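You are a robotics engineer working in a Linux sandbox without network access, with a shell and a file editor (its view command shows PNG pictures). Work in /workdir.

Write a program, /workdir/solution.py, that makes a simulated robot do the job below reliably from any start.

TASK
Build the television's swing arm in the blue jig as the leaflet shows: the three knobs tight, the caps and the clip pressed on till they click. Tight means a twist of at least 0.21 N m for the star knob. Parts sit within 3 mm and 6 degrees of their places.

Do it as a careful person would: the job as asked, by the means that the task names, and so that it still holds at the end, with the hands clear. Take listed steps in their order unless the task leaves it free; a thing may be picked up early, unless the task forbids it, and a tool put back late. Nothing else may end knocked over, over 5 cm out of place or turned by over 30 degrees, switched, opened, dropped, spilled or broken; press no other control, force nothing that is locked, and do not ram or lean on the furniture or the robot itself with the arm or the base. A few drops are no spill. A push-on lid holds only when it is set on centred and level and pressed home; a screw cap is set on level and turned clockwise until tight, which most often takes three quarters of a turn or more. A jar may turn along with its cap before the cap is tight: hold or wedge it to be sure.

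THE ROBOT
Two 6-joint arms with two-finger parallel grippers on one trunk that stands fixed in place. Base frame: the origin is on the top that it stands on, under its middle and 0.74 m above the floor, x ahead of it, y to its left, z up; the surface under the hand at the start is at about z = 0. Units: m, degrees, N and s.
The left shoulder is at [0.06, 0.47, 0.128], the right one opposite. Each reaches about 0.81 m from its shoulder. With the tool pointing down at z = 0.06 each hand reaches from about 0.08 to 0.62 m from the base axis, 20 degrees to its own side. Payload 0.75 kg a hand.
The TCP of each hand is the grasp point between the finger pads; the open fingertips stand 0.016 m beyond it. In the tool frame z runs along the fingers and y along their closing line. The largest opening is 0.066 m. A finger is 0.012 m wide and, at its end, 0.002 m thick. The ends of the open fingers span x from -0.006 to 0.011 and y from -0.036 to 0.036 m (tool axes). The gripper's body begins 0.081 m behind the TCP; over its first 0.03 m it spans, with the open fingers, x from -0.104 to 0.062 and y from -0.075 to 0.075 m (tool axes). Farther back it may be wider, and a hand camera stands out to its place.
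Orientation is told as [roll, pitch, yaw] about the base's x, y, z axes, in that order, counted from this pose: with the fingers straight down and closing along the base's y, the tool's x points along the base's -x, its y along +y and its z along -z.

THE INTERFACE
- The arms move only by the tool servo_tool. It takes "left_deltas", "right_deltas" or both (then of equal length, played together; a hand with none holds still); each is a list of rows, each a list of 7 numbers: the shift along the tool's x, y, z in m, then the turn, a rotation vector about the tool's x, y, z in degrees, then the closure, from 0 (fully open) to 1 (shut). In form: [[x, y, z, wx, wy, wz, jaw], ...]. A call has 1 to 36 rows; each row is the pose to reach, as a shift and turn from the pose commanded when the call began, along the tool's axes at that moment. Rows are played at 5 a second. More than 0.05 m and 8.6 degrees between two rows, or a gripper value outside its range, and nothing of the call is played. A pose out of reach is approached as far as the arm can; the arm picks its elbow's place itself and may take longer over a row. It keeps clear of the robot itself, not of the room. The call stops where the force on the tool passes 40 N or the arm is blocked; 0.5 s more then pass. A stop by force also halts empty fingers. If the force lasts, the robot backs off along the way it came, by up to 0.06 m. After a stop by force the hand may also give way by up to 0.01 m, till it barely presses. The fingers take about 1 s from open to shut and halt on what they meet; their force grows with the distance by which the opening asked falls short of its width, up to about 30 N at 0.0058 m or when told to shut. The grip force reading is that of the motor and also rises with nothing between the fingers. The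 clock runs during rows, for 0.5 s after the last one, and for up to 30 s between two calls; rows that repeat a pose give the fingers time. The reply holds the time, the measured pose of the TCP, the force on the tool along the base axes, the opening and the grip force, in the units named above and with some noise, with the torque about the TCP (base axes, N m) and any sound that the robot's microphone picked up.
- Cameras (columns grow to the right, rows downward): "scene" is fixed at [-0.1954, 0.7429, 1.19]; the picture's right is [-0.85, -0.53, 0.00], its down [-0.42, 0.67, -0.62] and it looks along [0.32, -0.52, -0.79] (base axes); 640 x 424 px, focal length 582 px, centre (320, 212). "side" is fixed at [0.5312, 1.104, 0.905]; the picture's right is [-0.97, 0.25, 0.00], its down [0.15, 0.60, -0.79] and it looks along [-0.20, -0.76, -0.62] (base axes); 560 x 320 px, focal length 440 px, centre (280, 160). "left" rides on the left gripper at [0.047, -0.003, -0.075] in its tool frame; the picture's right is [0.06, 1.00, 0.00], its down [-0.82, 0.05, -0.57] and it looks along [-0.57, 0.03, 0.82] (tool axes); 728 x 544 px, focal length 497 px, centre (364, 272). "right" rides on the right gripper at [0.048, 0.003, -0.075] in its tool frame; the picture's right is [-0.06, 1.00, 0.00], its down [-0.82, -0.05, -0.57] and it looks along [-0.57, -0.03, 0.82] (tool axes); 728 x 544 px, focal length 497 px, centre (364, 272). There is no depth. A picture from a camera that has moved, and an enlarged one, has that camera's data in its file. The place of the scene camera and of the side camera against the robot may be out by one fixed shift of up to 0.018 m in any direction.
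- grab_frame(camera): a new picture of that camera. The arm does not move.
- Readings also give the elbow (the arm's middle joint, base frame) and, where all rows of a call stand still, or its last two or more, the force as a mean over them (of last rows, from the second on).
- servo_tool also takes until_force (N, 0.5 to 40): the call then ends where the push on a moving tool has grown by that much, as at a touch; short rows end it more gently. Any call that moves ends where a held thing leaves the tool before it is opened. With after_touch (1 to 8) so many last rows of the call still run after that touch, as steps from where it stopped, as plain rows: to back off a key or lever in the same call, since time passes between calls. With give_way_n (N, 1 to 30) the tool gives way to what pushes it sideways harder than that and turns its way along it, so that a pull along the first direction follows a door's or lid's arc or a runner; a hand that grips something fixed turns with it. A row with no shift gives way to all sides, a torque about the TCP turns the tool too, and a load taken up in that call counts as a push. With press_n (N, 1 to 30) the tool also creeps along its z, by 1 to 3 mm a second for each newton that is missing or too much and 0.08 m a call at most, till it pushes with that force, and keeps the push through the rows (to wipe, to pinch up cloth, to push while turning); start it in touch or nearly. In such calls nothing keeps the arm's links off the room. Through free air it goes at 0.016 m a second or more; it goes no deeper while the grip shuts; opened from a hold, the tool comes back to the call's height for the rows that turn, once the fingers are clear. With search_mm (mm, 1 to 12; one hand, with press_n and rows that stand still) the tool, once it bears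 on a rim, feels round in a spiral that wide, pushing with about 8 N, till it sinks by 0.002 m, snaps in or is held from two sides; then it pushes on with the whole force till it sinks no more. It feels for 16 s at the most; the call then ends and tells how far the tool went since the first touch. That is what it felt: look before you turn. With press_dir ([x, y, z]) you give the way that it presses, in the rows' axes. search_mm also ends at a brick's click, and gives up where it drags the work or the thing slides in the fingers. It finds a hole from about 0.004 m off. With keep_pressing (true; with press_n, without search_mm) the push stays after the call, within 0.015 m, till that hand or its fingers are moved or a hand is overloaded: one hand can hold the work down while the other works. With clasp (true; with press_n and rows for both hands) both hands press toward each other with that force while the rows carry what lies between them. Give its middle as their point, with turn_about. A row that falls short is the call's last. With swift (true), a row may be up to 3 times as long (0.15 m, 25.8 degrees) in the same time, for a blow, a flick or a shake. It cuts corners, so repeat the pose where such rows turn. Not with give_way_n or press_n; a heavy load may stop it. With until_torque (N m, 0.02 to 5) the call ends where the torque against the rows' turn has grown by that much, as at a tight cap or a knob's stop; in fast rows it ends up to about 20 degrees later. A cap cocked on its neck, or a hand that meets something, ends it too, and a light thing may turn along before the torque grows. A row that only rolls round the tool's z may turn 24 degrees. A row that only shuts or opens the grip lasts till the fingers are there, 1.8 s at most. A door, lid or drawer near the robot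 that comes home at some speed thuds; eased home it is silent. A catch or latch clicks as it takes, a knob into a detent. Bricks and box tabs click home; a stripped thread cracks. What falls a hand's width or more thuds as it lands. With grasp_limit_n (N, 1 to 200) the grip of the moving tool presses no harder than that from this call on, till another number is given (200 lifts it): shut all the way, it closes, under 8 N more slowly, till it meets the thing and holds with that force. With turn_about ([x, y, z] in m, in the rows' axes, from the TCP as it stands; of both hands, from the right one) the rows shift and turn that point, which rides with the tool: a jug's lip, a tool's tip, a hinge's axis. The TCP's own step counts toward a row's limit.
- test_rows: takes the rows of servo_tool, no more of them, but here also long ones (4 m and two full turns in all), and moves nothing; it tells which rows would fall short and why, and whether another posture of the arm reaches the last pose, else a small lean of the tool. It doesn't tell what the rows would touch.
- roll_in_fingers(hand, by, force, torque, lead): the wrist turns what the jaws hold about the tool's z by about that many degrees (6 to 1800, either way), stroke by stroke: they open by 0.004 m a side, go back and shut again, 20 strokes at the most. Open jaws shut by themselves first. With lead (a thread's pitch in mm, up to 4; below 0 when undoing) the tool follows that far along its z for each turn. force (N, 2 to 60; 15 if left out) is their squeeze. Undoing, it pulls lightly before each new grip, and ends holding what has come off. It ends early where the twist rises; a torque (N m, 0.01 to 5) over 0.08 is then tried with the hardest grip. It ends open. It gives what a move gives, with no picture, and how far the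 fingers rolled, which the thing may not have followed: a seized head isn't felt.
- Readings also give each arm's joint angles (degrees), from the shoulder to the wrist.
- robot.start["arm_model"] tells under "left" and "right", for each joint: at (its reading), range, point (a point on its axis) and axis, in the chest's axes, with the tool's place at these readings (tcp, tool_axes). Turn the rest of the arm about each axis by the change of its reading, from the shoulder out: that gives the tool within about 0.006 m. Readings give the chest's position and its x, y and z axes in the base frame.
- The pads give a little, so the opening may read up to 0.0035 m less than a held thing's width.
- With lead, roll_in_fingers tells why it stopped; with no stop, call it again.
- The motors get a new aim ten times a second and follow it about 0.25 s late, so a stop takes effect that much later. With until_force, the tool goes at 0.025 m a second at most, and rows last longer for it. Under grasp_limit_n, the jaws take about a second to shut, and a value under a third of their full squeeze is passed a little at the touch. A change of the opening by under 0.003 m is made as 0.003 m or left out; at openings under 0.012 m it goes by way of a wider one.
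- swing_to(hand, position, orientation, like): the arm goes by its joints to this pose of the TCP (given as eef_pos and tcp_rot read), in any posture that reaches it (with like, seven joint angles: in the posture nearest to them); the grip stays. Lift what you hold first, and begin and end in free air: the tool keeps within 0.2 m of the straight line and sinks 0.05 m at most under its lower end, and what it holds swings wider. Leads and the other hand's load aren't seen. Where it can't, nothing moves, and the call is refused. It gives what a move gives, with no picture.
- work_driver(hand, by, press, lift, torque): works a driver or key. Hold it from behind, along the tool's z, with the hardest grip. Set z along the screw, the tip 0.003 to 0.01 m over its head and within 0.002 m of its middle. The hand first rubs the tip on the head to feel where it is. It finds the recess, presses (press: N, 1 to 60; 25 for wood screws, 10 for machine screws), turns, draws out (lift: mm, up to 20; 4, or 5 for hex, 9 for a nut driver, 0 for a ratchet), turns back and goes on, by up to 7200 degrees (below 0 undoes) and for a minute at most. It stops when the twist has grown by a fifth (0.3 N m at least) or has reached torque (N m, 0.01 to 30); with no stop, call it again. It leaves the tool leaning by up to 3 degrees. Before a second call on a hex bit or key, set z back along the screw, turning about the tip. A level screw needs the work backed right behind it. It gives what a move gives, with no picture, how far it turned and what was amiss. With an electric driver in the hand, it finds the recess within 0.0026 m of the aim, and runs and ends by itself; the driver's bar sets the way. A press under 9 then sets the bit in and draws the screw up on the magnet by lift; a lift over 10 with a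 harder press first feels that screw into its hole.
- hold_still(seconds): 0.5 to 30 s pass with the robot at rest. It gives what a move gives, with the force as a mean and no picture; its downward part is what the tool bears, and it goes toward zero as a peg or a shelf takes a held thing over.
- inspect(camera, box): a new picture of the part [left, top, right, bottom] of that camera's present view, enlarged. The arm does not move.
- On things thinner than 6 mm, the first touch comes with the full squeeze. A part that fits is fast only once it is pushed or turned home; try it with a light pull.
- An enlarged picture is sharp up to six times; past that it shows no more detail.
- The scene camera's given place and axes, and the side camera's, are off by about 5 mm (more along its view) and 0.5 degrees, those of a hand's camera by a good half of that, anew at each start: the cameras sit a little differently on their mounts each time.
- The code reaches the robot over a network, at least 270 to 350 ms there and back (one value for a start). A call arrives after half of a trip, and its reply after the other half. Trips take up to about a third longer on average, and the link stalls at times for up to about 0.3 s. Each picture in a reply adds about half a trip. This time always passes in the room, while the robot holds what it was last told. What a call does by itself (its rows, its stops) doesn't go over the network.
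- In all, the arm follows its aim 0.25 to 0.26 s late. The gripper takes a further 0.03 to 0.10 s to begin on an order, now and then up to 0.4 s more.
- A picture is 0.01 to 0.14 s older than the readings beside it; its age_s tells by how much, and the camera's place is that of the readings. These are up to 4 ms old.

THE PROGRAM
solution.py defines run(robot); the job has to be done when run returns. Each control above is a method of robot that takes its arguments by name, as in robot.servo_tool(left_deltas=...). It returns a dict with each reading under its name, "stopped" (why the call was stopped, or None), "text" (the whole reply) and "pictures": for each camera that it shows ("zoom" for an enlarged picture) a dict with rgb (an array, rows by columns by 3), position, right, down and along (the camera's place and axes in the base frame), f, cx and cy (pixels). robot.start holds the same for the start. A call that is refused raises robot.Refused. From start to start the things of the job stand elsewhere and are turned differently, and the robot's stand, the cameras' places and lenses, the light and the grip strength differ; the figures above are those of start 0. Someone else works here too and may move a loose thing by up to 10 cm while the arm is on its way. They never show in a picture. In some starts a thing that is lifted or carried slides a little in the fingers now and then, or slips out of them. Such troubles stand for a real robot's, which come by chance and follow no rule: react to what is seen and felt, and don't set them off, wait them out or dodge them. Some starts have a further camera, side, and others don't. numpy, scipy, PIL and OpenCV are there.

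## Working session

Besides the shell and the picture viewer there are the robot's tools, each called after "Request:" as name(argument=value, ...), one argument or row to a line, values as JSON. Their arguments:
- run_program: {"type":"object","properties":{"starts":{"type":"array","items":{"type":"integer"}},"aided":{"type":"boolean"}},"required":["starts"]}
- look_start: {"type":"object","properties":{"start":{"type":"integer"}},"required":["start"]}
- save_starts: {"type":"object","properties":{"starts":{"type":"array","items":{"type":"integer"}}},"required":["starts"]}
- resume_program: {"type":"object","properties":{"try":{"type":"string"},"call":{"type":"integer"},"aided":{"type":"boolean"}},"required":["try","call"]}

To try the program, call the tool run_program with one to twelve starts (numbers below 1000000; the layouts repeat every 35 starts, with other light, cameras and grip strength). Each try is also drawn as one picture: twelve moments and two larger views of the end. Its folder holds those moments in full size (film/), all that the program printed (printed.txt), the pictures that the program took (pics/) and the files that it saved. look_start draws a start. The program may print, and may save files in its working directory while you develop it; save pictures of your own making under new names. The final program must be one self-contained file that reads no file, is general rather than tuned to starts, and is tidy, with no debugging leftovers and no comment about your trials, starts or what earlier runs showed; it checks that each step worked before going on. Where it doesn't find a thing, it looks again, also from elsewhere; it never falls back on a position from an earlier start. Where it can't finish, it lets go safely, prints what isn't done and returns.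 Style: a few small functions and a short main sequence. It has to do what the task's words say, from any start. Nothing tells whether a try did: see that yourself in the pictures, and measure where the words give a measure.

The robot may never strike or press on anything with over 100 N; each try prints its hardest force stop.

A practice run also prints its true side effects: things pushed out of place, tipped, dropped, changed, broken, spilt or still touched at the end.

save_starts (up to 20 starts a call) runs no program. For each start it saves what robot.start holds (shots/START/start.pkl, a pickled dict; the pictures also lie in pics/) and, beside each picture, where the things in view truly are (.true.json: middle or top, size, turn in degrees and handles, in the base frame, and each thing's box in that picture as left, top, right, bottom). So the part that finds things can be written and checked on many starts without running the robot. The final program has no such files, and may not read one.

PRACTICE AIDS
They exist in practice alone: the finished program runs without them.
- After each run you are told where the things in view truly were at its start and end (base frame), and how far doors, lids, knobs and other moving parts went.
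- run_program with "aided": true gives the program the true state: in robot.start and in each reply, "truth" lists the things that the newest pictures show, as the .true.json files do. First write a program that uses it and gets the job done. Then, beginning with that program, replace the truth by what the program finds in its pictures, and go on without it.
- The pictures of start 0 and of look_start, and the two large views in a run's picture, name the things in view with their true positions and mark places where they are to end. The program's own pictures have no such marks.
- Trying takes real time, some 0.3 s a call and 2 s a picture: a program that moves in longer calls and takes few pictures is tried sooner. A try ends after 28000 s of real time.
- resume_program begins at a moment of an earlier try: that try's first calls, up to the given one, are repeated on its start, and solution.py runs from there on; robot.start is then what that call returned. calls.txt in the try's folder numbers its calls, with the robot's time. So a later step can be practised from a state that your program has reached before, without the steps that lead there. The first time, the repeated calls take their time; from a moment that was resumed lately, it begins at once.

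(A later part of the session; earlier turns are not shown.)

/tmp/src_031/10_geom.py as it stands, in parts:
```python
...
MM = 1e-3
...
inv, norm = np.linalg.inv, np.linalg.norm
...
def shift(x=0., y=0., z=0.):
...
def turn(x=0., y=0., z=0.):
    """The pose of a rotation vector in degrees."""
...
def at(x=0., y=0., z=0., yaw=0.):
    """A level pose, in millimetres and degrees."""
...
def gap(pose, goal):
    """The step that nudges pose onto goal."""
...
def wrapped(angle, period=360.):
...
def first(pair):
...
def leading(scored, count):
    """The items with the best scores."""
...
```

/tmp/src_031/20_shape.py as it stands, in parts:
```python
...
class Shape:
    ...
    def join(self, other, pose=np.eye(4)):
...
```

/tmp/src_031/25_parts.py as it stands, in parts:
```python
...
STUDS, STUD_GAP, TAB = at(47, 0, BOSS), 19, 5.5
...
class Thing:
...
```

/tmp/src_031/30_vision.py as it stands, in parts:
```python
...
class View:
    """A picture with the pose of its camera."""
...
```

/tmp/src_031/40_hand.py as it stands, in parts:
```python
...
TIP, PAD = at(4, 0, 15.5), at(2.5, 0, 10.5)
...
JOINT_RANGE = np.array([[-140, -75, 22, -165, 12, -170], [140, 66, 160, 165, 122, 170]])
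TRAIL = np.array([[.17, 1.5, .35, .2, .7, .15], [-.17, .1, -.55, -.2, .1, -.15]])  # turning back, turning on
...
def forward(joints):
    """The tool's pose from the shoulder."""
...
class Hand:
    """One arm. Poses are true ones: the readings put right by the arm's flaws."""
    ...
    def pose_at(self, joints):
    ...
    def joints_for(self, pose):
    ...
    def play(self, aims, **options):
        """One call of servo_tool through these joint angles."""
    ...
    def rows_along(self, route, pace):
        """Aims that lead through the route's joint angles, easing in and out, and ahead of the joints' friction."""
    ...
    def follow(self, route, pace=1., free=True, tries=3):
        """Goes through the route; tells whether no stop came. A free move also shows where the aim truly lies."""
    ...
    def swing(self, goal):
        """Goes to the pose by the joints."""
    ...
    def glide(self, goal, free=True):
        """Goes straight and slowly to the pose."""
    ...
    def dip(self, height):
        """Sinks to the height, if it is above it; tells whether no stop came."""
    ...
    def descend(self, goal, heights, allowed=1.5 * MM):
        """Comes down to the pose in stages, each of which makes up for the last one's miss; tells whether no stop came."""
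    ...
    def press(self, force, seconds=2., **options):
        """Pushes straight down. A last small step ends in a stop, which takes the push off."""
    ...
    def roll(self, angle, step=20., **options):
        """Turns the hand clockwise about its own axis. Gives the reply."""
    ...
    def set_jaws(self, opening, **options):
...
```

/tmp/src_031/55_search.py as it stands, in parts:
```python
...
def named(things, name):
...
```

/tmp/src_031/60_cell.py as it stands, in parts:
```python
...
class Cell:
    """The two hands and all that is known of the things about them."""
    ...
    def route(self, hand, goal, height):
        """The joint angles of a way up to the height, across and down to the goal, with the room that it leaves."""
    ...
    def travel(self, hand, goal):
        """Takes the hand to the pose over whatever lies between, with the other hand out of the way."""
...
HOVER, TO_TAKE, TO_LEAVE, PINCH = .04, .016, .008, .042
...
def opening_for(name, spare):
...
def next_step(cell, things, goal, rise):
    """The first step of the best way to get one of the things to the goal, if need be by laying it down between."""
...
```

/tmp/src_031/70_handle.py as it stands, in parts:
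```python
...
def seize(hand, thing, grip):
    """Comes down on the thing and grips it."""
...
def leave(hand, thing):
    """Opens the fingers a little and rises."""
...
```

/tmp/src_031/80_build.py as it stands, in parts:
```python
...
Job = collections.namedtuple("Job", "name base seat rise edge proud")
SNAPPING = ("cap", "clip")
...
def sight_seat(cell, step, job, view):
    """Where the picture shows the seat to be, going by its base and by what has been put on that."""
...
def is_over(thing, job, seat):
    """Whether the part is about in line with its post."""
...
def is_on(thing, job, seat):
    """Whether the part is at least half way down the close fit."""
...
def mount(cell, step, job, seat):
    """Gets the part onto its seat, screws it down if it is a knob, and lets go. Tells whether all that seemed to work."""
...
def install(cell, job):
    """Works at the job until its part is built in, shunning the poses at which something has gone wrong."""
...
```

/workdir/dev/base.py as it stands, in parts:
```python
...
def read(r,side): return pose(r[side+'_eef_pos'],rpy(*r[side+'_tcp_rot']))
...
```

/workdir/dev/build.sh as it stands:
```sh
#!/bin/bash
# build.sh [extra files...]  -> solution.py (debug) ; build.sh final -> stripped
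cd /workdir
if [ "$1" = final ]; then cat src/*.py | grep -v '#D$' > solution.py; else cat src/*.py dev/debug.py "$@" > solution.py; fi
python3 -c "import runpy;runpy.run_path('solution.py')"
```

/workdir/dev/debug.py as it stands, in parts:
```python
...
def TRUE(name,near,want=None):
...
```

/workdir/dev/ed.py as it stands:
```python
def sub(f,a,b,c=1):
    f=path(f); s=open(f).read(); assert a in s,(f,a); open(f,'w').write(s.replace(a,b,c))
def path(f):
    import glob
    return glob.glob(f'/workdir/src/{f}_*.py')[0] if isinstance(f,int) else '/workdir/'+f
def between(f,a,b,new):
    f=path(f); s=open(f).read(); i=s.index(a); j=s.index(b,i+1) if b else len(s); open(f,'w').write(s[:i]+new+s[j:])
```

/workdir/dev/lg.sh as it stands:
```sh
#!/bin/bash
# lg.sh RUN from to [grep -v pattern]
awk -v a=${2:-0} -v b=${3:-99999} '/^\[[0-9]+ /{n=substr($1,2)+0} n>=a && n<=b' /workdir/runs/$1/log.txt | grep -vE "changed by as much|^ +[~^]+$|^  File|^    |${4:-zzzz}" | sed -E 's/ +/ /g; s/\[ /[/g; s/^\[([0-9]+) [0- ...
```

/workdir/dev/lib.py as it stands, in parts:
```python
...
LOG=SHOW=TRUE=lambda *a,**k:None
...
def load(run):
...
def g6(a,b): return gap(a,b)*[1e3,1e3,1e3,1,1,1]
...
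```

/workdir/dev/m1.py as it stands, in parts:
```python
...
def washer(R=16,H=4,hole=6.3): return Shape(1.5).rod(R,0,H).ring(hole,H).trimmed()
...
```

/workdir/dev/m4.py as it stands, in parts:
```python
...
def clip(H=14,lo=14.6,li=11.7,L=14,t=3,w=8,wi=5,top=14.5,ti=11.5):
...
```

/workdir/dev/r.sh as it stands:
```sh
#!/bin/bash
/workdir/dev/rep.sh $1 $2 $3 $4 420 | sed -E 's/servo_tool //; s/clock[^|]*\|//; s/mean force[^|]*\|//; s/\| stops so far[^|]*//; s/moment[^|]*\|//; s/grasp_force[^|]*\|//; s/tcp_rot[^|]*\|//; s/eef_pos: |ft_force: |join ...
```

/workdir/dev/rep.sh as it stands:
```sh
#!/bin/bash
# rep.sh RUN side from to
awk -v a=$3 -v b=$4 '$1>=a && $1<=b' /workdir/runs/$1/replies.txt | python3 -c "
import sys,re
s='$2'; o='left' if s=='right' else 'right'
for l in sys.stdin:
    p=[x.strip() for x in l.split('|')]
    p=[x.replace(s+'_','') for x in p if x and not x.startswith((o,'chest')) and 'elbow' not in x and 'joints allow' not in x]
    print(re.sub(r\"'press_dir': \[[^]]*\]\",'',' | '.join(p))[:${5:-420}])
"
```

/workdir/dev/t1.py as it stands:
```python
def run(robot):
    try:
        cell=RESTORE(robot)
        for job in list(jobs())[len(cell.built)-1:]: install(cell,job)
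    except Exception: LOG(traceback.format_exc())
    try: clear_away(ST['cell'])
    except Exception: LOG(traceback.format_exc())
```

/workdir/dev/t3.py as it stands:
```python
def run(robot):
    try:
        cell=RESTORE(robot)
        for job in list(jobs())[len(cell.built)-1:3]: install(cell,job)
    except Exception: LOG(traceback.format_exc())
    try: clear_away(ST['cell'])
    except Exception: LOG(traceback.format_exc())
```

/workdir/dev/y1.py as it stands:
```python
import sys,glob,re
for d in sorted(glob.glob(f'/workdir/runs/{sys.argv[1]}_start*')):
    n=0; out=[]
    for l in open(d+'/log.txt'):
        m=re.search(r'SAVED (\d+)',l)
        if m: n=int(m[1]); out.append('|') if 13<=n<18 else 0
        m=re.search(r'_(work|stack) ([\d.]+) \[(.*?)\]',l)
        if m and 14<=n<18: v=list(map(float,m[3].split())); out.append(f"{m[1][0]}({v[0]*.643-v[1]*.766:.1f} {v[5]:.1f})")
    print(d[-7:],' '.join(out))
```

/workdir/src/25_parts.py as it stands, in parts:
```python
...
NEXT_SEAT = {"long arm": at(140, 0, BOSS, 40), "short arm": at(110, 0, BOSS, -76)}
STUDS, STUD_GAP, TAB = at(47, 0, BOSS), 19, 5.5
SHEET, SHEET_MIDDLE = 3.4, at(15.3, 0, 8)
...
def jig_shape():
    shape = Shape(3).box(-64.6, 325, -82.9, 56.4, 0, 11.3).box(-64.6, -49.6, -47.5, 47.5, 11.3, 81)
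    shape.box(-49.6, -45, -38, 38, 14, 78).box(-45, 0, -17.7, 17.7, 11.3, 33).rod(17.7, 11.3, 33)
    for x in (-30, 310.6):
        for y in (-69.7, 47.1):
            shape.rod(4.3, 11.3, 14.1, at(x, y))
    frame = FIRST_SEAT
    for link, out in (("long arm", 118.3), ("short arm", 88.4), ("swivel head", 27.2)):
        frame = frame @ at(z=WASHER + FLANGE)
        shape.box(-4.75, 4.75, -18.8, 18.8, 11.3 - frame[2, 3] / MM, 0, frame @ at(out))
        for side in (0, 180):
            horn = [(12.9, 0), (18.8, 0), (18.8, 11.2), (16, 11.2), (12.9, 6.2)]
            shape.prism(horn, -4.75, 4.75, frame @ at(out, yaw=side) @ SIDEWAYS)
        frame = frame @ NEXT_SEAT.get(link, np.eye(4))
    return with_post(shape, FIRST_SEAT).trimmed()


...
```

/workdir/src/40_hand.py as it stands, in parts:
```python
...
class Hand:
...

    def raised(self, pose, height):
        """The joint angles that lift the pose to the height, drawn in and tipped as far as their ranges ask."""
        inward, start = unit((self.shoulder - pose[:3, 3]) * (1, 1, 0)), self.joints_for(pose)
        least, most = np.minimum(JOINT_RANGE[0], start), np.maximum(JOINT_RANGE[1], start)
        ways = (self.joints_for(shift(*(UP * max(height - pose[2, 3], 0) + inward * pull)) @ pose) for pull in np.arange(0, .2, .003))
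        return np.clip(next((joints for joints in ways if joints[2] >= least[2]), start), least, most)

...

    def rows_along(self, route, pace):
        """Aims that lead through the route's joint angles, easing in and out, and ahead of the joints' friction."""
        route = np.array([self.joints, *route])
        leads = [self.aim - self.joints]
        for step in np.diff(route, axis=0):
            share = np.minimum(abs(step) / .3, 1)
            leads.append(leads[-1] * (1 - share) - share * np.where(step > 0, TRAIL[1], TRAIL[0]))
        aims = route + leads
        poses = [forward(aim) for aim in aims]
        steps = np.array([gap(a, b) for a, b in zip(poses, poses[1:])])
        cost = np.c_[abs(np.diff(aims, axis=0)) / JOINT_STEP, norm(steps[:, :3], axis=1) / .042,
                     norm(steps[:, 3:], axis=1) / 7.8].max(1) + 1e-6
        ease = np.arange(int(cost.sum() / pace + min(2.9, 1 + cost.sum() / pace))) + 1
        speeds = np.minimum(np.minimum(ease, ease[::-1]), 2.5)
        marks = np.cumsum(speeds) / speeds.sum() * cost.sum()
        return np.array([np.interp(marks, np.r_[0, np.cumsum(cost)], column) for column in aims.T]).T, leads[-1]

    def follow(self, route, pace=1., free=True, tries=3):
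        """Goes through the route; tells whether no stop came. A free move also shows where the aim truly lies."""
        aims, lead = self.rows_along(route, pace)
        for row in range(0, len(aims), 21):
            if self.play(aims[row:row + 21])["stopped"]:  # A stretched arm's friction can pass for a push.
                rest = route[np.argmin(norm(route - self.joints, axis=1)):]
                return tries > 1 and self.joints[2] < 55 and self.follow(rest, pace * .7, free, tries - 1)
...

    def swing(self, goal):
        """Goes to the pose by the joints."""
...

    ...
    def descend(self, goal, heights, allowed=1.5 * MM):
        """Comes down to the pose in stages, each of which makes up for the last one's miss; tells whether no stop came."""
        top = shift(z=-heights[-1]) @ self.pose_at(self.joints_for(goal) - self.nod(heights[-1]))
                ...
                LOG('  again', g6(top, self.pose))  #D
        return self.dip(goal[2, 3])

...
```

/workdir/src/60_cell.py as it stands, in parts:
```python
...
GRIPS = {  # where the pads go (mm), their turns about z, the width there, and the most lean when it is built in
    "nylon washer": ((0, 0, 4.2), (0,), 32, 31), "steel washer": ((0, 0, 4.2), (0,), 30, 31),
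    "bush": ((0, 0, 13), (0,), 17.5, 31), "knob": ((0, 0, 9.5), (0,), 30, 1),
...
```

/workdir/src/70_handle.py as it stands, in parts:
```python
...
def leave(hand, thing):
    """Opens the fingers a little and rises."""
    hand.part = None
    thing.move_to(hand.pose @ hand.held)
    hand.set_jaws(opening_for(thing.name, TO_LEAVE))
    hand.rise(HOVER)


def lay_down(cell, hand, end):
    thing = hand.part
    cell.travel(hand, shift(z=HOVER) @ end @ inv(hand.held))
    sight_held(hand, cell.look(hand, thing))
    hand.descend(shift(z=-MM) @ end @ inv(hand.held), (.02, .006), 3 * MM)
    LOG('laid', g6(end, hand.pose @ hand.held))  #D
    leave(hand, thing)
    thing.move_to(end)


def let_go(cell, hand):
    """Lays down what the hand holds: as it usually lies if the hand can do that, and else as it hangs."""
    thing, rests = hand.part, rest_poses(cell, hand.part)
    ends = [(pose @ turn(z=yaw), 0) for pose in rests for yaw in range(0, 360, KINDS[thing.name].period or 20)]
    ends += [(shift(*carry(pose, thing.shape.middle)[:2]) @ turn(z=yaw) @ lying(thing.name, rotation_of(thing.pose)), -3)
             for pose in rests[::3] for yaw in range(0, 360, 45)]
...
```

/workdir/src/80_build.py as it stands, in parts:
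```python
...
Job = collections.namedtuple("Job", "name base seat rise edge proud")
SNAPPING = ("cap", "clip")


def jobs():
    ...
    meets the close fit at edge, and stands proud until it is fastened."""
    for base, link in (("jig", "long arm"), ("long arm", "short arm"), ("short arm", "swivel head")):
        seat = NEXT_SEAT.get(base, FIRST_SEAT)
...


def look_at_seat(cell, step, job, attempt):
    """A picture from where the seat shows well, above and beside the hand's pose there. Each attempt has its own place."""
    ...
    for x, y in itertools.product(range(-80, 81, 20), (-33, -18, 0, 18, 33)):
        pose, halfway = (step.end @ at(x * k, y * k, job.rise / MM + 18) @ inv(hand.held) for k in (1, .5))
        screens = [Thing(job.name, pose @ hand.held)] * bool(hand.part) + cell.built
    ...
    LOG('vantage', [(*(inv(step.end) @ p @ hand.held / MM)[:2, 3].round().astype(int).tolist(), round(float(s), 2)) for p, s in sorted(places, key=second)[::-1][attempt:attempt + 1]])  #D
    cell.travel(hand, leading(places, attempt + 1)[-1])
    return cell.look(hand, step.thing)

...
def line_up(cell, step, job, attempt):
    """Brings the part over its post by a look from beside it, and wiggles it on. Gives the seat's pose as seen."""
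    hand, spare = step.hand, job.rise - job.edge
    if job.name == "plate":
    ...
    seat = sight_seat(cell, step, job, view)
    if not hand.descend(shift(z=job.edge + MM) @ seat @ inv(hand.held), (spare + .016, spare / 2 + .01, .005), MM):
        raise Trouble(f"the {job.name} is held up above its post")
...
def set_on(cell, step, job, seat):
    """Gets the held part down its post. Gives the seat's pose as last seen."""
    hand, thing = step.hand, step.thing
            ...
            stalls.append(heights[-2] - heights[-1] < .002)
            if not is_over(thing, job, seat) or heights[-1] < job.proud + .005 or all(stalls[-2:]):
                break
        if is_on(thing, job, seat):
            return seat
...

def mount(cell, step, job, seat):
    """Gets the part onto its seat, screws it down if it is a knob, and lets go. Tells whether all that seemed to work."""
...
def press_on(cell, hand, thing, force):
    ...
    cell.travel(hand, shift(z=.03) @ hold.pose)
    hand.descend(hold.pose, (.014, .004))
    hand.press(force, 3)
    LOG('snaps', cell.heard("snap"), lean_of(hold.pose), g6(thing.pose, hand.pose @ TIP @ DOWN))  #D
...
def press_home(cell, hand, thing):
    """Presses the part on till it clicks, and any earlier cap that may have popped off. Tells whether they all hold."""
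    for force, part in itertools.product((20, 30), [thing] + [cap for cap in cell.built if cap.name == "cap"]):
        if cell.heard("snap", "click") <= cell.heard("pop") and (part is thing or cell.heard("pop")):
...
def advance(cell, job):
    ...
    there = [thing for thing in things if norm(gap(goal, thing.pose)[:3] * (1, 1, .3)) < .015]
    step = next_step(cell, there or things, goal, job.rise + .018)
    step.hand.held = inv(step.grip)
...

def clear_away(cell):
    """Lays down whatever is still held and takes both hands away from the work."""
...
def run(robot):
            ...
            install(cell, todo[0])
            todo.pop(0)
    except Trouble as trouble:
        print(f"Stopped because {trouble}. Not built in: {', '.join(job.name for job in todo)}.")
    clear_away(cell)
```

```bash
cd /workdir; f(){ dev/lg.sh $1 $2 $3 | grep -vE "eased| down |SAVED|_stack" | sed -E 's/(nylon|steel) washer//' | cut -c1-135; echo; }; dev/r.sh 031_start16 right 684 690;  grep -A6 "tip up" runs/031_start*/log.txt | grep -E "_held|tip up" | cut -c14-120; dev/r.sh 031_start21 left 349 351; dev/r.sh 031_start21 left 364 366; dev/r.sh 031_start32 left 586 588;  dev/r.sh 031_start32 left 603 605; f 031_start21 125 170 | grep -v vantage
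```

```text
684 {19}  [0.3089 -0.1806 0.1618] |  [1.6 1.2 3.6] |  0.0557 |  [48.9 16.8 0.0 81.9 0.9 98.4 6.9] 
685 {14}  [0.3284 -0.1592 0.1516] |  [-16.0 -19.9 -5.0] |  0.0557 |  [49.1 24.5 0.0 72.5 0.1 102.3 7.3] 
686 {9}  [0.3267 -0.161 0.1439] |  [-4.8 -6.1 -3.8] |  0.0557 |  [49.2 22.8 0.0 76.2 0.1 98.2 7.3] | stopped in row 9 (right hand): the force on the tool passed its limit
687 {10}  [0.2856 -0.1705 0.1658] |  [5.3 5.4 4.2] |  0.0557 |  [52.4 16.4 0.0 82.0 1.1 100.2 10.3] 
688 grab_frame {'camera': 'right'} taken
689 {14}  [0.3254 -0.1623 0.1702] |  [-12.7 -13.0 -7.1] |  0.0557 |  [49.0 22.3 0.0 72.2 0.4 103.6 7.3] 
690 {4}  [0.3268 -0.1614 0.161] |  [1.0 1.6 4.0] |  0.0557 |  [48.8 23.0 0.0 72.8 0.7 102.4 7.4] 
t0/log.txt:[790 1934s] tip up 1.9279 17.8583
t0/log.txt-[796 1951s] a_held 0.6278 [-0.3  0.1  2.1 -0.  -4.5  0.3]
t16/log.txt:[682 1644s] tip up 2.1617 17.8168
t16/log.txt-[688 1663s] a_held 0.5982 [-1.1 -0.1  1.   0.6 -0.4  0.4]
t21/log.txt:[722 1722s] tip up -8.7158 15.5954
t21/log.txt-[728 1740s] a_held 0.5562 [-1.2  0.   3.1  1.   0.9  0.7]
t28/log.txt:[624 1485s] tip up 0.0346 17.2893
t28/log.txt-[630 1503s] a_held 0.8161 [-2.2 -0.3  4.7  1.2 -1.5  0.4]
t6/log.txt:[652 1546s] tip up -8.4966 10.7278
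t6/log.txt-[658 1566s] a_held 0.6763 [-0.6  0.   2.3 -0.3 -4.1 -0.2]
349 {1}  [0.3097 0.3508 0.0184] |  [-1.4 1.4 2.3] |   0.0234 |  [36.0 -4.8 0.0 143.1 -27.3 33.3 75.6] 
350 {7}  [0.3088 0.3496 0.0583] |  [0.9 1.1 -12.0] |  0.0234 |  [36.4 -11.2 0.0 139.5 -22.0 43.0 69.2] 
351 {21}  [0.3468 0.2587 0.1141] |  [2.0 -2.7 1.1] |  0.0 |  [42.6 -3.8 0.0 118.6 -13.8 53.6 47.9] | stopped in row 8 (left hand): the held thing left the tool; the comma
364 {3}  [0.3324 0.3013 0.0202] |  [1.1 -3.6 6.8] |  0.0394 |  [40.2 1.1 0.0 135.4 -25.8 32.7 68.3] 
365 {1}  [0.3323 0.3013 0.0194] |  [-0.5 -1.9 7.6] |   0.0234 |  [40.2 1.3 0.0 135.4 -25.8 32.6 68.3] 
366 {7}  [0.3321 0.3011 0.0589] |  [1.0 0.9 0.9] |  0.0 |  [40.2 -4.4 0.0 132.1 -20.6 41.3 62.7] | stopped in row 7 (left hand): the held thing left the tool; the command
586 {4}  [0.1368 0.2798 0.0186] |  [0.8 -2.3 5.6] |  0.0499 |  [67.4 -10.3 0.0 146.3 0.9 46.4 -5.5]
587 {1}  [0.1367 0.2799 0.0181] |  [-0.9 0.0 4.2] |   0.0333 |  [67.4 -10.2 0.0 146.3 0.9 46.4 -5.5]
588 {7}  [0.1366 0.2799 0.0581] |  [0.3 0.8 1.2] |  0.0 |  [67.1 -16.7 0.0 142.4 1.3 57.1 -6.1] | stopped in row 7 (left hand): the held thing left the tool; the commande
603 {1}  [0.1376 0.2765 0.0174] |  [0.7 -2.5 9.7] |   0.0333 |  [68.4 -0.1 0.0 137.0 -0.2 59.3 -6.3]
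604 {7}  [0.1377 0.2766 0.0567] |  [0.7 1.3 -9.7] |  0.0307 |  [68.4 -5.7 0.0 133.6 -0.3 68.9 -6.5]
605 {21}  [0.1375 0.2766 0.0593] |  [0.8 0.1 1.4] |  0.0 |  [68.4 -6.2 0.0 133.6 -0.3 69.2 -6.4] | stopped in row 1 (left hand): the held thing left the tool; the command
126 a_held 0.7001 [-0.5 0.1 -0.1 0.3 0.1 -0.3]
126 TRUE long arm [0.31, 0.122, 0.139] -104.0 tilt 1 [0.103, 0.175] 
126 tool 16.7842 20.2261 0.0012
126 b_work 0.6202 [-0.9 0.1 0.1 0.3 0.3 -0.1]
130 stage [0.5 -0.2 3.3 0.3 0. 0.2]
133 wiggled [0.3 3.3 -3.4 1. 0.3 -0.1]
135 pressed [319.565 27.362 66.292] [4.1 -11.2 23.8] [2.45, -7.22, 16.0]
137 a_held 0.6501 [-0.1 -1.1 0.1 -1.3 -0.9 1.6]
137 TRUE long arm [0.321, 0.034, 0.086] -104.0 tilt 10 [0.036, 0.135] 
137 DOWN long arm [2.4 0.9 8.2 0.9 0.6 -1.1]
139 pressed [319.243 26.165 65.636] [3.3 -10.8 23.7] [3.45, -10.05, 18.65]
141 a_held 0.5236 [2.7 1.1 4. -0.1 2.1 -0.5]
141 TRUE long arm [0.32, 0.034, 0.087] -105.0 tilt 10 [0.037, 0.137] 
141 DOWN long arm [0.5 -0. 3.5 -2. 0.9 -1. ]
145 b_sits 0.7672 [0.4 -1.2 22.9 10.1 -2.4 0.5] [0.37, 0.51, 0.77]
145 TRUE long arm [0.32, 0.034, 0.086] -105.0 tilt 10 [0.036, 0.135] ERR [-1.5 0.6 10.7]
147 b_sits 0.7554 [0.6 -0.7 22.8 10.2 -2.4 0.4] [0.36, 0.43, 0.76]
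147 TRUE long arm [0.32, 0.034, 0.086] -105.0 tilt 10 [0.036, 0.135] ERR [-1.5 0.6 10.7]
149 b_sits 0.7698 [0.5 0.3 22.9 9.7 -2.4 -0.7] [0.37, 0.43, 0.77]
149 TRUE long arm [0.32, 0.034, 0.086] -105.0 tilt 10 [0.036, 0.135] ERR [-1.5 0.6 10.7]
152 stage [1.1 1. 1.1 0.2 0.6 0.2]
154 width 0.0238 [1.2 -0.3 2.3 -0.6 0.2 0.3]
154 tool 17.7827 19.3224 0.0012
156 a_held 0.7037 [-1.1 -1. 1.2 -0.9 -0.3 1.1]
156 TRUE long arm [0.309, 0.122, 0.137] -105.0 tilt 1 [0.101, 0.172] 
156 tool 18.442 19.0828 0.0012
156 b_work 0.6172 [-0.7 0.4 0.2 0.5 -0.3 0.1]
160 stage [-0.4 -0.7 5. 0. -0.1 0. ]
162 wiggled [-0.6 0.8 -6.1 0.7 0.5 -0.3]
164 pressed [318.132 25.667 62.14 ] [1.2 -7.8 28. ] [2.41, -7.03, 17.48]
166 a_held 0.6325 [1.9 1.6 -1.9 -0.9 -1.8 -0.3]
166 TRUE long arm [0.32, 0.037, 0.079] -103.0 tilt 0 [0.043, 0.114] 
166 DOWN long arm [-2.2 -1.5 3.2 2. 0.2 -0.1]
170 b_sits 0.6587 [-0.1 0.4 0.5 2.3 -0.7 0.2] [0.66, 0.37, 0.32]
170 TRUE long arm [0.321, 0.038, 0.076] -104.0 tilt 0 [0.041, 0.112] ERR [-0.5 4.6 0.7]
170 step  right -1.29 final [0.369 -0.272 0.019] 24.9857 [0.338 0.101 0.062] 25.0 [64.358 47.946 47.723 0.209 60.785 -19.09 ]
```

```bash
cd /workdir/dev; cat > /tmp/e.py <<'EOF'
from ed import *
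sub(40,'def rows_along(self, route, pace):','def rows_along(self, route, pace, trail):')
sub(40,'np.where(step > 0, TRAIL[1], TRAIL[0])','np.where(step > 0, trail[1], trail[0])')
between(40,'        aims, lead = self.rows_along','    def swing(','''        trail = TRAIL.copy()
        trail[0, 1] += np.interp(norm(forward(route[-1])[:2, 3]), (.47, .55), (0, .3))
        aims, lead = self.rows_along(route, pace, trail)
        for row in range(0, len(aims), 21):
            stop = self.play(aims[row:row + 21])["stopped"]
            if stop:  # A stretched arm's friction can pass for a push.
                rest = route[np.argmin(norm(route - self.joints, axis=1)):]
                return tries > 1 and "force" in stop and self.joints[2] < 55 and self.follow(rest, pace * .7, free, tries - 1)
        if free:
            trailing = np.isclose(-lead, trail, atol=.02).any(0) & (pace < .3)
            self.aim = np.where(trailing, self.joints + lead, np.clip(self.aim, *(self.joints - trail)))
        return True

''')
sub(40,'        return self.dip(goal[2, 3])','        return norm(gap(top, self.pose)[:2]) < allowed + 4 * MM and self.dip(goal[2, 3])')
sub(40,"each of which makes up for the last one's miss; tells whether no stop came.","each of which makes up for the last one's miss; tells whether it got there.")
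sub(40,'    def raised(','''    def nearest(self, pose):
        """What comes of the pose when the joints keep to their ranges."""
        return self.pose_at(np.clip(self.joints_for(pose), *JOINT_RANGE))

    def raised(''')
sub(60,'(0,), 32, 31), "steel washer": ((0, 0, 4.2), (0,), 30, 31)','(0,), 32, 11), "steel washer": ((0, 0, 4.2), (0,), 30, 11)')
sub(80,'def look_at_seat(','''def headroom(job):
    """The height over the seat at which the part passes its post freely. The fingertips reach below a washer."""
    return job.rise + (.023 if "washer" in job.name else .018)


def look_at_seat(''')
sub(80,'job.rise / MM + 18','headroom(job) / MM')
sub(80,'cell.travel(hand, leading(places, attempt + 1)[-1])','cell.travel(hand, hand.nearest(leading(places, attempt + 1)[-1]))')
sub(80,'hand, spare = step.hand, job.rise - job.edge','hand, spare = step.hand, headroom(job) - job.edge - 2 * MM')
sub(80,'(spare + .016, spare / 2 + .01, .005)','(spare, spare / 2 + .002, .005)')
sub(80,'goal, job.rise + .018)','goal, headroom(job))')
sub(80,'''            if not is_over(thing, job, seat) or heights[-1] < job.proud + .005 or all(stalls[-2:]):
                break
''','''            drops = stalls[-1] and is_on(thing, job, seat) and job.name not in LINKS
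            if drops or all(stalls[-2:]) or heights[-1] < job.proud + .005 or not is_over(thing, job, seat):
                break
''')
sub(80,'"""Gets the held part down its post. Gives','"""Gets the held part so far down its post that it will drop home. Gives')
sub(80,'SNAPPING = ("cap", "clip")','LINKS, SNAPPING = ("long arm", "short arm", "swivel head"), ("cap", "clip")')
sub(80,'(("jig", "long arm"), ("long arm", "short arm"), ("short arm", "swivel head"))','zip(("jig", *LINKS), LINKS)')
between(80,'    hand.part = None\n    for stroke','def mount(','''    hand.part = None
    for stroke in range(14):
        hand.set_jaws(opening_for("knob", .014))
        hand.roll(-60 * ((hand.aim[5] + 160) // 60), 23)
        if not stroke or gap(seat, hand.pose @ TIP)[2] < .0025:
            hand.glide(shift(z=.012) @ hand.pose)
        hand.dip(seat[2, 3] + TIP[2, 3] + max(.007, .012 - stroke * MM))
        if hand.set_jaws(0) < .022:
            break
        if hand.roll(155 - hand.aim[5], until_torque=.25)["stopped"]:
            for _ in range(10):
                hand.roll(3, 2)
                LOG('  twist', hand.twist, hand.joints[5])  #D
                if hand.twist > TIGHT:
                    hand.roll(-2)
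                    return True
        LOG('  stroke', hand.twist, g6(seat, hand.pose @ at(z=15.5))[:3], hand.width)  #D
    return False


''')
sub(80,'("cap", "clip")\n','("cap", "clip")\nTIGHT = .36  # The twist as read, with the wrist\'s friction in it.\n')
sub(80,'''    hand.descend(hold.pose, (.014, .004))
    hand.press(force, 3)''','''    if hand.descend(hold.pose, (.014, .004)):
        hand.press(force, 3)''')
sub(80,'itertools.product((20, 30),','itertools.product((21, 27, 30),')
sub(80,'def clear_away(','''def square_up(cell):
    """Turns the head to the middle of its rest, where the play of the pivots has left it askew."""
    head = named(cell.built, "swivel head")
    job = Job(head.name, head.name, np.eye(4), .04, 0, 0)
    for attempt in range(3):
        step = next_step(cell, [head], head.pose, headroom(job))
        hand, step.hand.held = step.hand, inv(step.grip)
        seen = sight_seat(cell, step, job, look_at_seat(cell, step, job, attempt))
        askew, rest = gap(step.end, seen)[5], seen @ at(RESTS[head.name])
        LOG('askew', askew)  #D
        TRUE(head.name, head.middle)  #D
        if abs(askew) < 2.5:
            return
        cell.travel(hand, shift(z=HOVER) @ seen @ step.grip)
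        seize(hand, Thing(head.name, seen), step.grip)
        hand.part = None
        hand.glide(rest @ turn(z=-askew) @ inv(rest) @ hand.pose, False)
        leave(hand, Thing(head.name, seen))


def clear_away(''')
sub(25,'for link, out in (("long arm", 118.3), ("short arm", 88.4), ("swivel head", 27.2)):','for link, out in RESTS.items():')
sub(25,'STUDS, STUD_GAP','RESTS = {"long arm": 118.3, "short arm": 88.4, "swivel head": 27.2}\nSTUDS, STUD_GAP')
sub(80,'''            todo.pop(0)
''','''            todo.pop(0)
        square_up(cell)
''')
sub('dev/t1.py','install(cell,job)\n','install(cell,job)\n        square_up(cell)\n')
EOF
PYTHONPATH=. python3 /tmp/e.py; cd ..; dev/build.sh dev/t1.py; sed -n 1,60p dev/lib.py | cut -c1-200; ls runs/031_start25/state | sort -n | tail -3
```

```text
import glob, pickle, json, sys, os, time
sys.path.insert(0,'/workdir/dev')
for f in sorted(glob.glob('/workdir/src/*.py')): exec(compile(open(f).read(),f,'exec'))
from mont import mont
LOG=SHOW=TRUE=lambda *a,**k:None
np.set_printoptions(suppress=True,linewidth=200,precision=4)
def load(run):
    start,L=pickle.load(open(f'/workdir/runs/{run}/log.pkl','rb')); V={}
    for l in L:
        if l[0] in('snap','zoom'):
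            r=l[4] if l[0]=='snap' else l[3]; p=dict(list(r['pictures'].values())[0]); p['rgb']=cv2.imread(f'/workdir/runs/{run}/{l[2]}.png')[...,::-1].copy()
            v=View(p); v.cam=l[1]; v.name=l[2]; v.read=l[3]; v.truth=r.get('truth'); V[l[2]]=v
    return start,V
def draw(view,items,crop=True,size=None,pad=15):
    pts=[view.trace(view.lines(s,T),T)[0] for s,T in items]; allp=np.concatenate(pts); H,W=view.rgb.shape[:2]
    x0,y0,w,h=0,0,W,H
    if crop and len(allp):
        c=(allp.min(0)+allp.max(0))/2; e=(allp.max(0)-allp.min(0))+2*pad; w=max(e[0],e[1]*4/3); h=w*3/4; x0,y0=c[0]-w/2,c[1]-h/2
    k=(size or 728)/w
    im=cv2.warpAffine(np.ascontiguousarray(view.rgb[...,::-1]),np.array([[k,0,-x0*k],[0,k,-y0*k]]),(int(w*k+.5),int(h*k+.5)),flags=cv2.INTER_CUBIC)
    im=(255*(im/255.)**.7).astype(np.uint8)
    for p,col in zip(pts,[(0,255,0),(255,0,255),(255,255,0),(0,255,255)]*9):
        for u,v in p: cv2.circle(im,(int((u-x0)*k*16),int((v-y0)*k*16)),10,col,-1,cv2.LINE_AA,4)
    return im
def refine(make,par,free,obs,rounds=(3,2,1.5,1,1)):
    """obs: list of [view,pose,slack]; joint fit of shape parameters and per-view poses"""
    from scipy.spatial import cKDTree
    par=dict(par); p0=dict(par); prior=[o[1].copy() for o in obs]; n=len(free)
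    for sp in rounds:
        cache={}
        N=n+6*len(obs); A=np.eye(N); b=np.zeros(N); A[:n,:n]/=4; b[:n]=-np.array([par[k]-p0[k] for k in free])/4; sc=[]
        for i,(v,T,sl) in enumerate(obs):
            kw=getattr(v,'kw',{})
            if str(kw) not in cache: cache[str(kw)]=make(**{**par,**kw}),[make(**{**par,**kw,k:par[k]+.05}) for k in free]
            S,Sd=cache[str(kw)]; ln=v.lines(S,T)
            if len(ln[0])<8: sc.append(0); continue
            J,off,w=edge_terms(v,ln,T,sp); scale=np.array(sl)*([MM]*3+[np.pi/180]*3); Jp=np.zeros((len(off),n)); sc.append(w.mean())
            for j,D in enumerate(Sd):
                P,t=D.outline(carry(inv(T),v.pose[:3,3])); _,idx=cKDTree(np.c_[P,t*.01]).query(np.c_[ln[0],ln[1]*.01])
                d=P[idx]-ln[0]; tm=unit(t[idx]+ln[1]); d-=tm*(d*tm).sum(1,keepdims=True); d[norm(d,axis=1)>.4*MM]=0
                Jp[:,j]=(J[:,:3]*d).sum(1)/.05
            Jf=np.c_[Jp,J*scale]; ix=np.r_[:n,n+6*i:n+6*i+6]
            A[np.ix_(ix,ix)]+=Jf.T*w@Jf; b[ix]+=Jf.T*w@off
            b[ix[n:]]-=gap(np.eye(4),inv(prior[i])@T)/MM**np.array([1,1,1,0,0,0])/sl
        x=np.linalg.solve(A,b)
        for j,k in enumerate(free): par[k]+=x[j]
        for i,o in enumerate(obs):
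            s=x[n+6*i:n+6*i+6]*o[2]; o[1]=o[1]@shift(*s[:3]*MM)@turn(*s[3:])
    print({k:round(float(par[k]),2) for k in free},np.round(sc[:12],2))
    return par

import inspect
def defaults(f): return {k:p.default for k,p in inspect.signature(f).parameters.items()}
DOWN_=turn(y=180)
def tool_of(r,side):
    T=shift(*r[side+'_eef_pos']); T[:3,:3]=Rotation.from_euler('xyz',r[side+'_tcp_rot'],degrees=True).as_matrix(); return T@DOWN_
def g6(a,b): return gap(a,b)*[1e3,1e3,1e3,1,1,1]
def load_survey(run):
    out,truth=pickle.load(open(f'/workdir/runs/{run}/survey.pkl','rb')); hands=[]; views={}
    for side,o in out.items():
692.pkl
725.pkl
774.pkl
```

```bash
cd /workdir/dev; cat > /tmp/e.py <<'EOF'
from ed import *
sub(80,'''print(f"Stopped because {trouble}. Not built in: {', '.join(job.name for job in todo)}.")''','''print(f"Stopped because {trouble}. Not done:", *(job.name + "," for job in todo), "squaring the head.")''')
EOF
PYTHONPATH=. python3 /tmp/e.py; cat > p8.py <<'EOF'
import lib
from lib import *
lib.LOG=lambda *a: print(*a,end=' ')
def state(run,call=None):
    call=call or max(int(f[:-4]) for f in os.listdir(f'/workdir/runs/{run}/state'))
    d=pickle.load(open(f'/workdir/runs/{run}/state/{call}.pkl','rb'))
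    c=Cell.__new__(Cell); c.things=[Thing(*t) for t in d['things']]; c.built=[c.things[i] for i in d['built']]; c.hands=[]; c.mishaps=[]; c.surveys=1
    for h in d['hands']:
        c.hands.append(Hand.__new__(Hand)); c.hands[-1].__dict__={**h,'part':None}; v=c.hands[-1].first_view=View.__new__(View); v.__dict__=dict(h['first_view'],rgb=np.zeros((544,728,3),np.uint8))
    return c
if __name__=='__main__':
  np.set_printoptions(precision=2)
  for d in sorted(glob.glob(f'/workdir/runs/{sys.argv[1]}_start*')):
    c=state(d.split('/')[-1]); head=named(c.built,'swivel head'); print('\n',d[-3:],end=' ')
    try: s=next_step(c,[head],head.pose,.058)
    except Trouble as e: print(e)
EOF
python3 p8.py 031 | cut -c1-200
```

```text
 rt0 step swivel head right -0.56 final [ 0.35 -0.13  0.1 ] 10.000000000000012 [ 0.35 -0.13  0.1 ] 10.000000000000012 [49.09 28.73 70.19 -1.04 92.4   6.98] 
 t11 step swivel head right -0.55 final [ 0.35 -0.03  0.1 ] 0.0 [ 0.35 -0.03  0.1 ] 0.0 [53.94 39.38 50.1   2.82 94.94 12.76] 
 t14 step swivel head left -0.6 final [0.35 0.07 0.1 ] 10.000000000000012 [0.35 0.07 0.1 ] 10.000000000000012 [-58.44  30.07  67.96   9.94  82.85  78.39] 
 t16 step swivel head right -0.52 final [ 0.35 -0.13  0.1 ] 10.000000000000012 [ 0.35 -0.13  0.1 ] 10.000000000000012 [48.89 29.07 70.12 -1.16 92.63  6.85] 
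 t21 step swivel head right -0.55 final [ 0.35 -0.13  0.1 ] 10.000000000000012 [ 0.35 -0.13  0.1 ] 10.000000000000012 [50.77 29.1  70.32 -4.83 91.14  5.24] 
 t24 step swivel head left -0.65 final [0.35 0.07 0.1 ] 10.000000000000012 [0.35 0.07 0.1 ] 10.000000000000012 [-57.97  30.43  67.62   8.92  83.06  77.63] 
 t25 step swivel head left -0.65 final [0.35 0.07 0.1 ] 10.000000000000012 [0.35 0.07 0.1 ] 10.000000000000012 [-57.89  29.43  68.81   8.27  82.24  78.73] 
 t28 step swivel head right -0.53 final [ 0.35 -0.08  0.1 ] 10.000000000000012 [ 0.35 -0.08  0.1 ] 10.000000000000012 [53.43 36.05 58.06  0.28 94.12 14.4 ] 
 t30 step swivel head right -0.57 final [ 0.35 -0.03  0.1 ] 0.0 [ 0.35 -0.03  0.1 ] 0.0 [55.48 37.28 54.66  2.41 87.56 20.26] 
 t32 step swivel head left -0.65 final [0.35 0.07 0.1 ] 10.000000000000123 [0.35 0.07 0.1 ] 10.000000000000123 [-56.99  30.97  66.58   8.28  85.68  83.27] 
 t33 step swivel head left -0.6 final [0.35 0.07 0.1 ] 10.000000000000012 [0.35 0.07 0.1 ] 10.000000000000012 [-57.94  29.71  68.34   8.83  83.14  79.81] 
 rt6 step swivel head right -0.6 final [ 0.35 -0.08  0.1 ] 4.999999999999992 [ 0.35 -0.08  0.1 ] 4.999999999999992 [52.81 34.32 60.58 -1.85 92.78 13.33] 
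```

```bash
cd /workdir; cat > dev/undef.py <<'EOF'
import runpy,dis,builtins,types,sys,ast,collections
src=open('/workdir/solution.py').read(); g=runpy.run_path('/workdir/solution.py')
def walk(c):
    for i in dis.get_instructions(c):
        if i.opname=='LOAD_GLOBAL' and i.argval not in g and not hasattr(builtins,i.argval): print('undefined',i.argval,c.co_name)
    for k in c.co_consts:
        if isinstance(k,types.CodeType): walk(k)
walk(compile(src,'s','exec'))
import re
t=ast.parse(src); cnt=collections.Counter(re.findall(r'\w+',src))
print('unused:',[n.name for n in ast.walk(t) if isinstance(n,(ast.FunctionDef,ast.ClassDef)) and cnt[n.name]<2],[k for k in g if k.isupper() and cnt[k]<2])
EOF
dev/build.sh final; python3 dev/undef.py; wc solution.py; sed -i 's/-1:3\]/-1:5]/' dev/t3.py; dev/build.sh dev/t3.py
```

```text
unused: ['wrapped'] []
 1713 10647 83769 solution.py
```

Request:
run_program(
  starts=[37],
  aided=true,
)

```text
start 37: the program ran to its end; ended at 620 s after 264 calls; force stops 0; side effects: none; picture: runs/032_start37/film.png
truly, at the start (base frame, m): nylon washer middle [0.275, -0.194, 0.02], turned 92.0 degrees; flanged bush middle [0.422, -0.327, 0.012], turned -75.0 degrees; long arm middle [0.447, 0.352, 0.035], turned 1.0 degrees; steel washer middle [0.339, -0.191, 0.02], turned 92.0 degrees; nylon washer middle [0.277, -0.258, 0.02], turned 92.0 degrees; flanged bush middle [0.489, -0.125, 0.012], turned -5.0 degrees; short arm middle [0.136, 0.136, 0.035], turned -114.0 degrees; steel washer middle [0.341, -0.255, 0.02], turned 92.0 degrees; nylon washer middle [0.28, -0.321, 0.02], turned 92.0 degrees; flanged bush middle [0.6, -0.259, 0.012], turned 118.0 degrees; swivel head middle [0.349, 0.426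, 0.02], turned 5.0 degrees; steel washer middle [0.344, -0.319, 0.02], turned 92.0 degrees; television plate middle [0.239, 0.391, 0.013], turned -6.0 degrees; star knob middle [0.435, 0.191, 0.009], turned -111.0 degrees; star knob middle [0.125, -0.308, 0.009], turned -164.0 degrees; lock cap middle [0.461, 0.006, 0.008], turned -9.0 degrees
truly, at the end (base frame, m): nylon washer middle [0.273, -0.196, 0.02], turned 92.0 degrees; flanged bush middle [0.338, 0.205, 0.049], turned 29.0 degrees; long arm middle [0.321, 0.138, 0.076], turned -104.0 degrees; steel washer middle [0.338, 0.205, 0.065], turned 119.0 degrees; nylon washer middle [0.275, -0.26, 0.02], turned 92.0 degrees; flanged bush middle [0.489, -0.125, 0.012], turned -5.0 degrees; short arm middle [0.136, 0.136, 0.035], turned -114.0 degrees; steel washer middle [0.339, -0.257, 0.02], turned 92.0 degrees; flanged bush middle [0.6, -0.259, 0.012], turned 118.0 degrees; swivel head middle [0.349, 0.426, 0.02], turned 5.0 degrees; steel washer middle [0.342, -0.321, 0.02], turned 92.0 degrees; television plate middle [0.239, 0.391, 0.013], turned -6.0 degrees; star knob middle [0.338, 0.205, 0.075], turned -151.0 degrees; star knob middle [0.125, -0.308, 0.009], turned -164.0 degrees; star knob middle [0.51, -0.381, 0.009], turned -161.0 degrees; lock cap middle [0.461, 0.006, 0.008], turned -9.0 degrees
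```

```bash
cd /workdir; cd dev; python3 - <<'EOF'
from ed import *
between(10,'def wrapped(','def first(','')
EOF
cd ..; grep -n wrapped dev/debug.py dev/lib.py | head -3; python3 dev/k1.py 032; dev/build.sh dev/t1.py
```

```text
37 | 7st g33 -.39 .37@79
```

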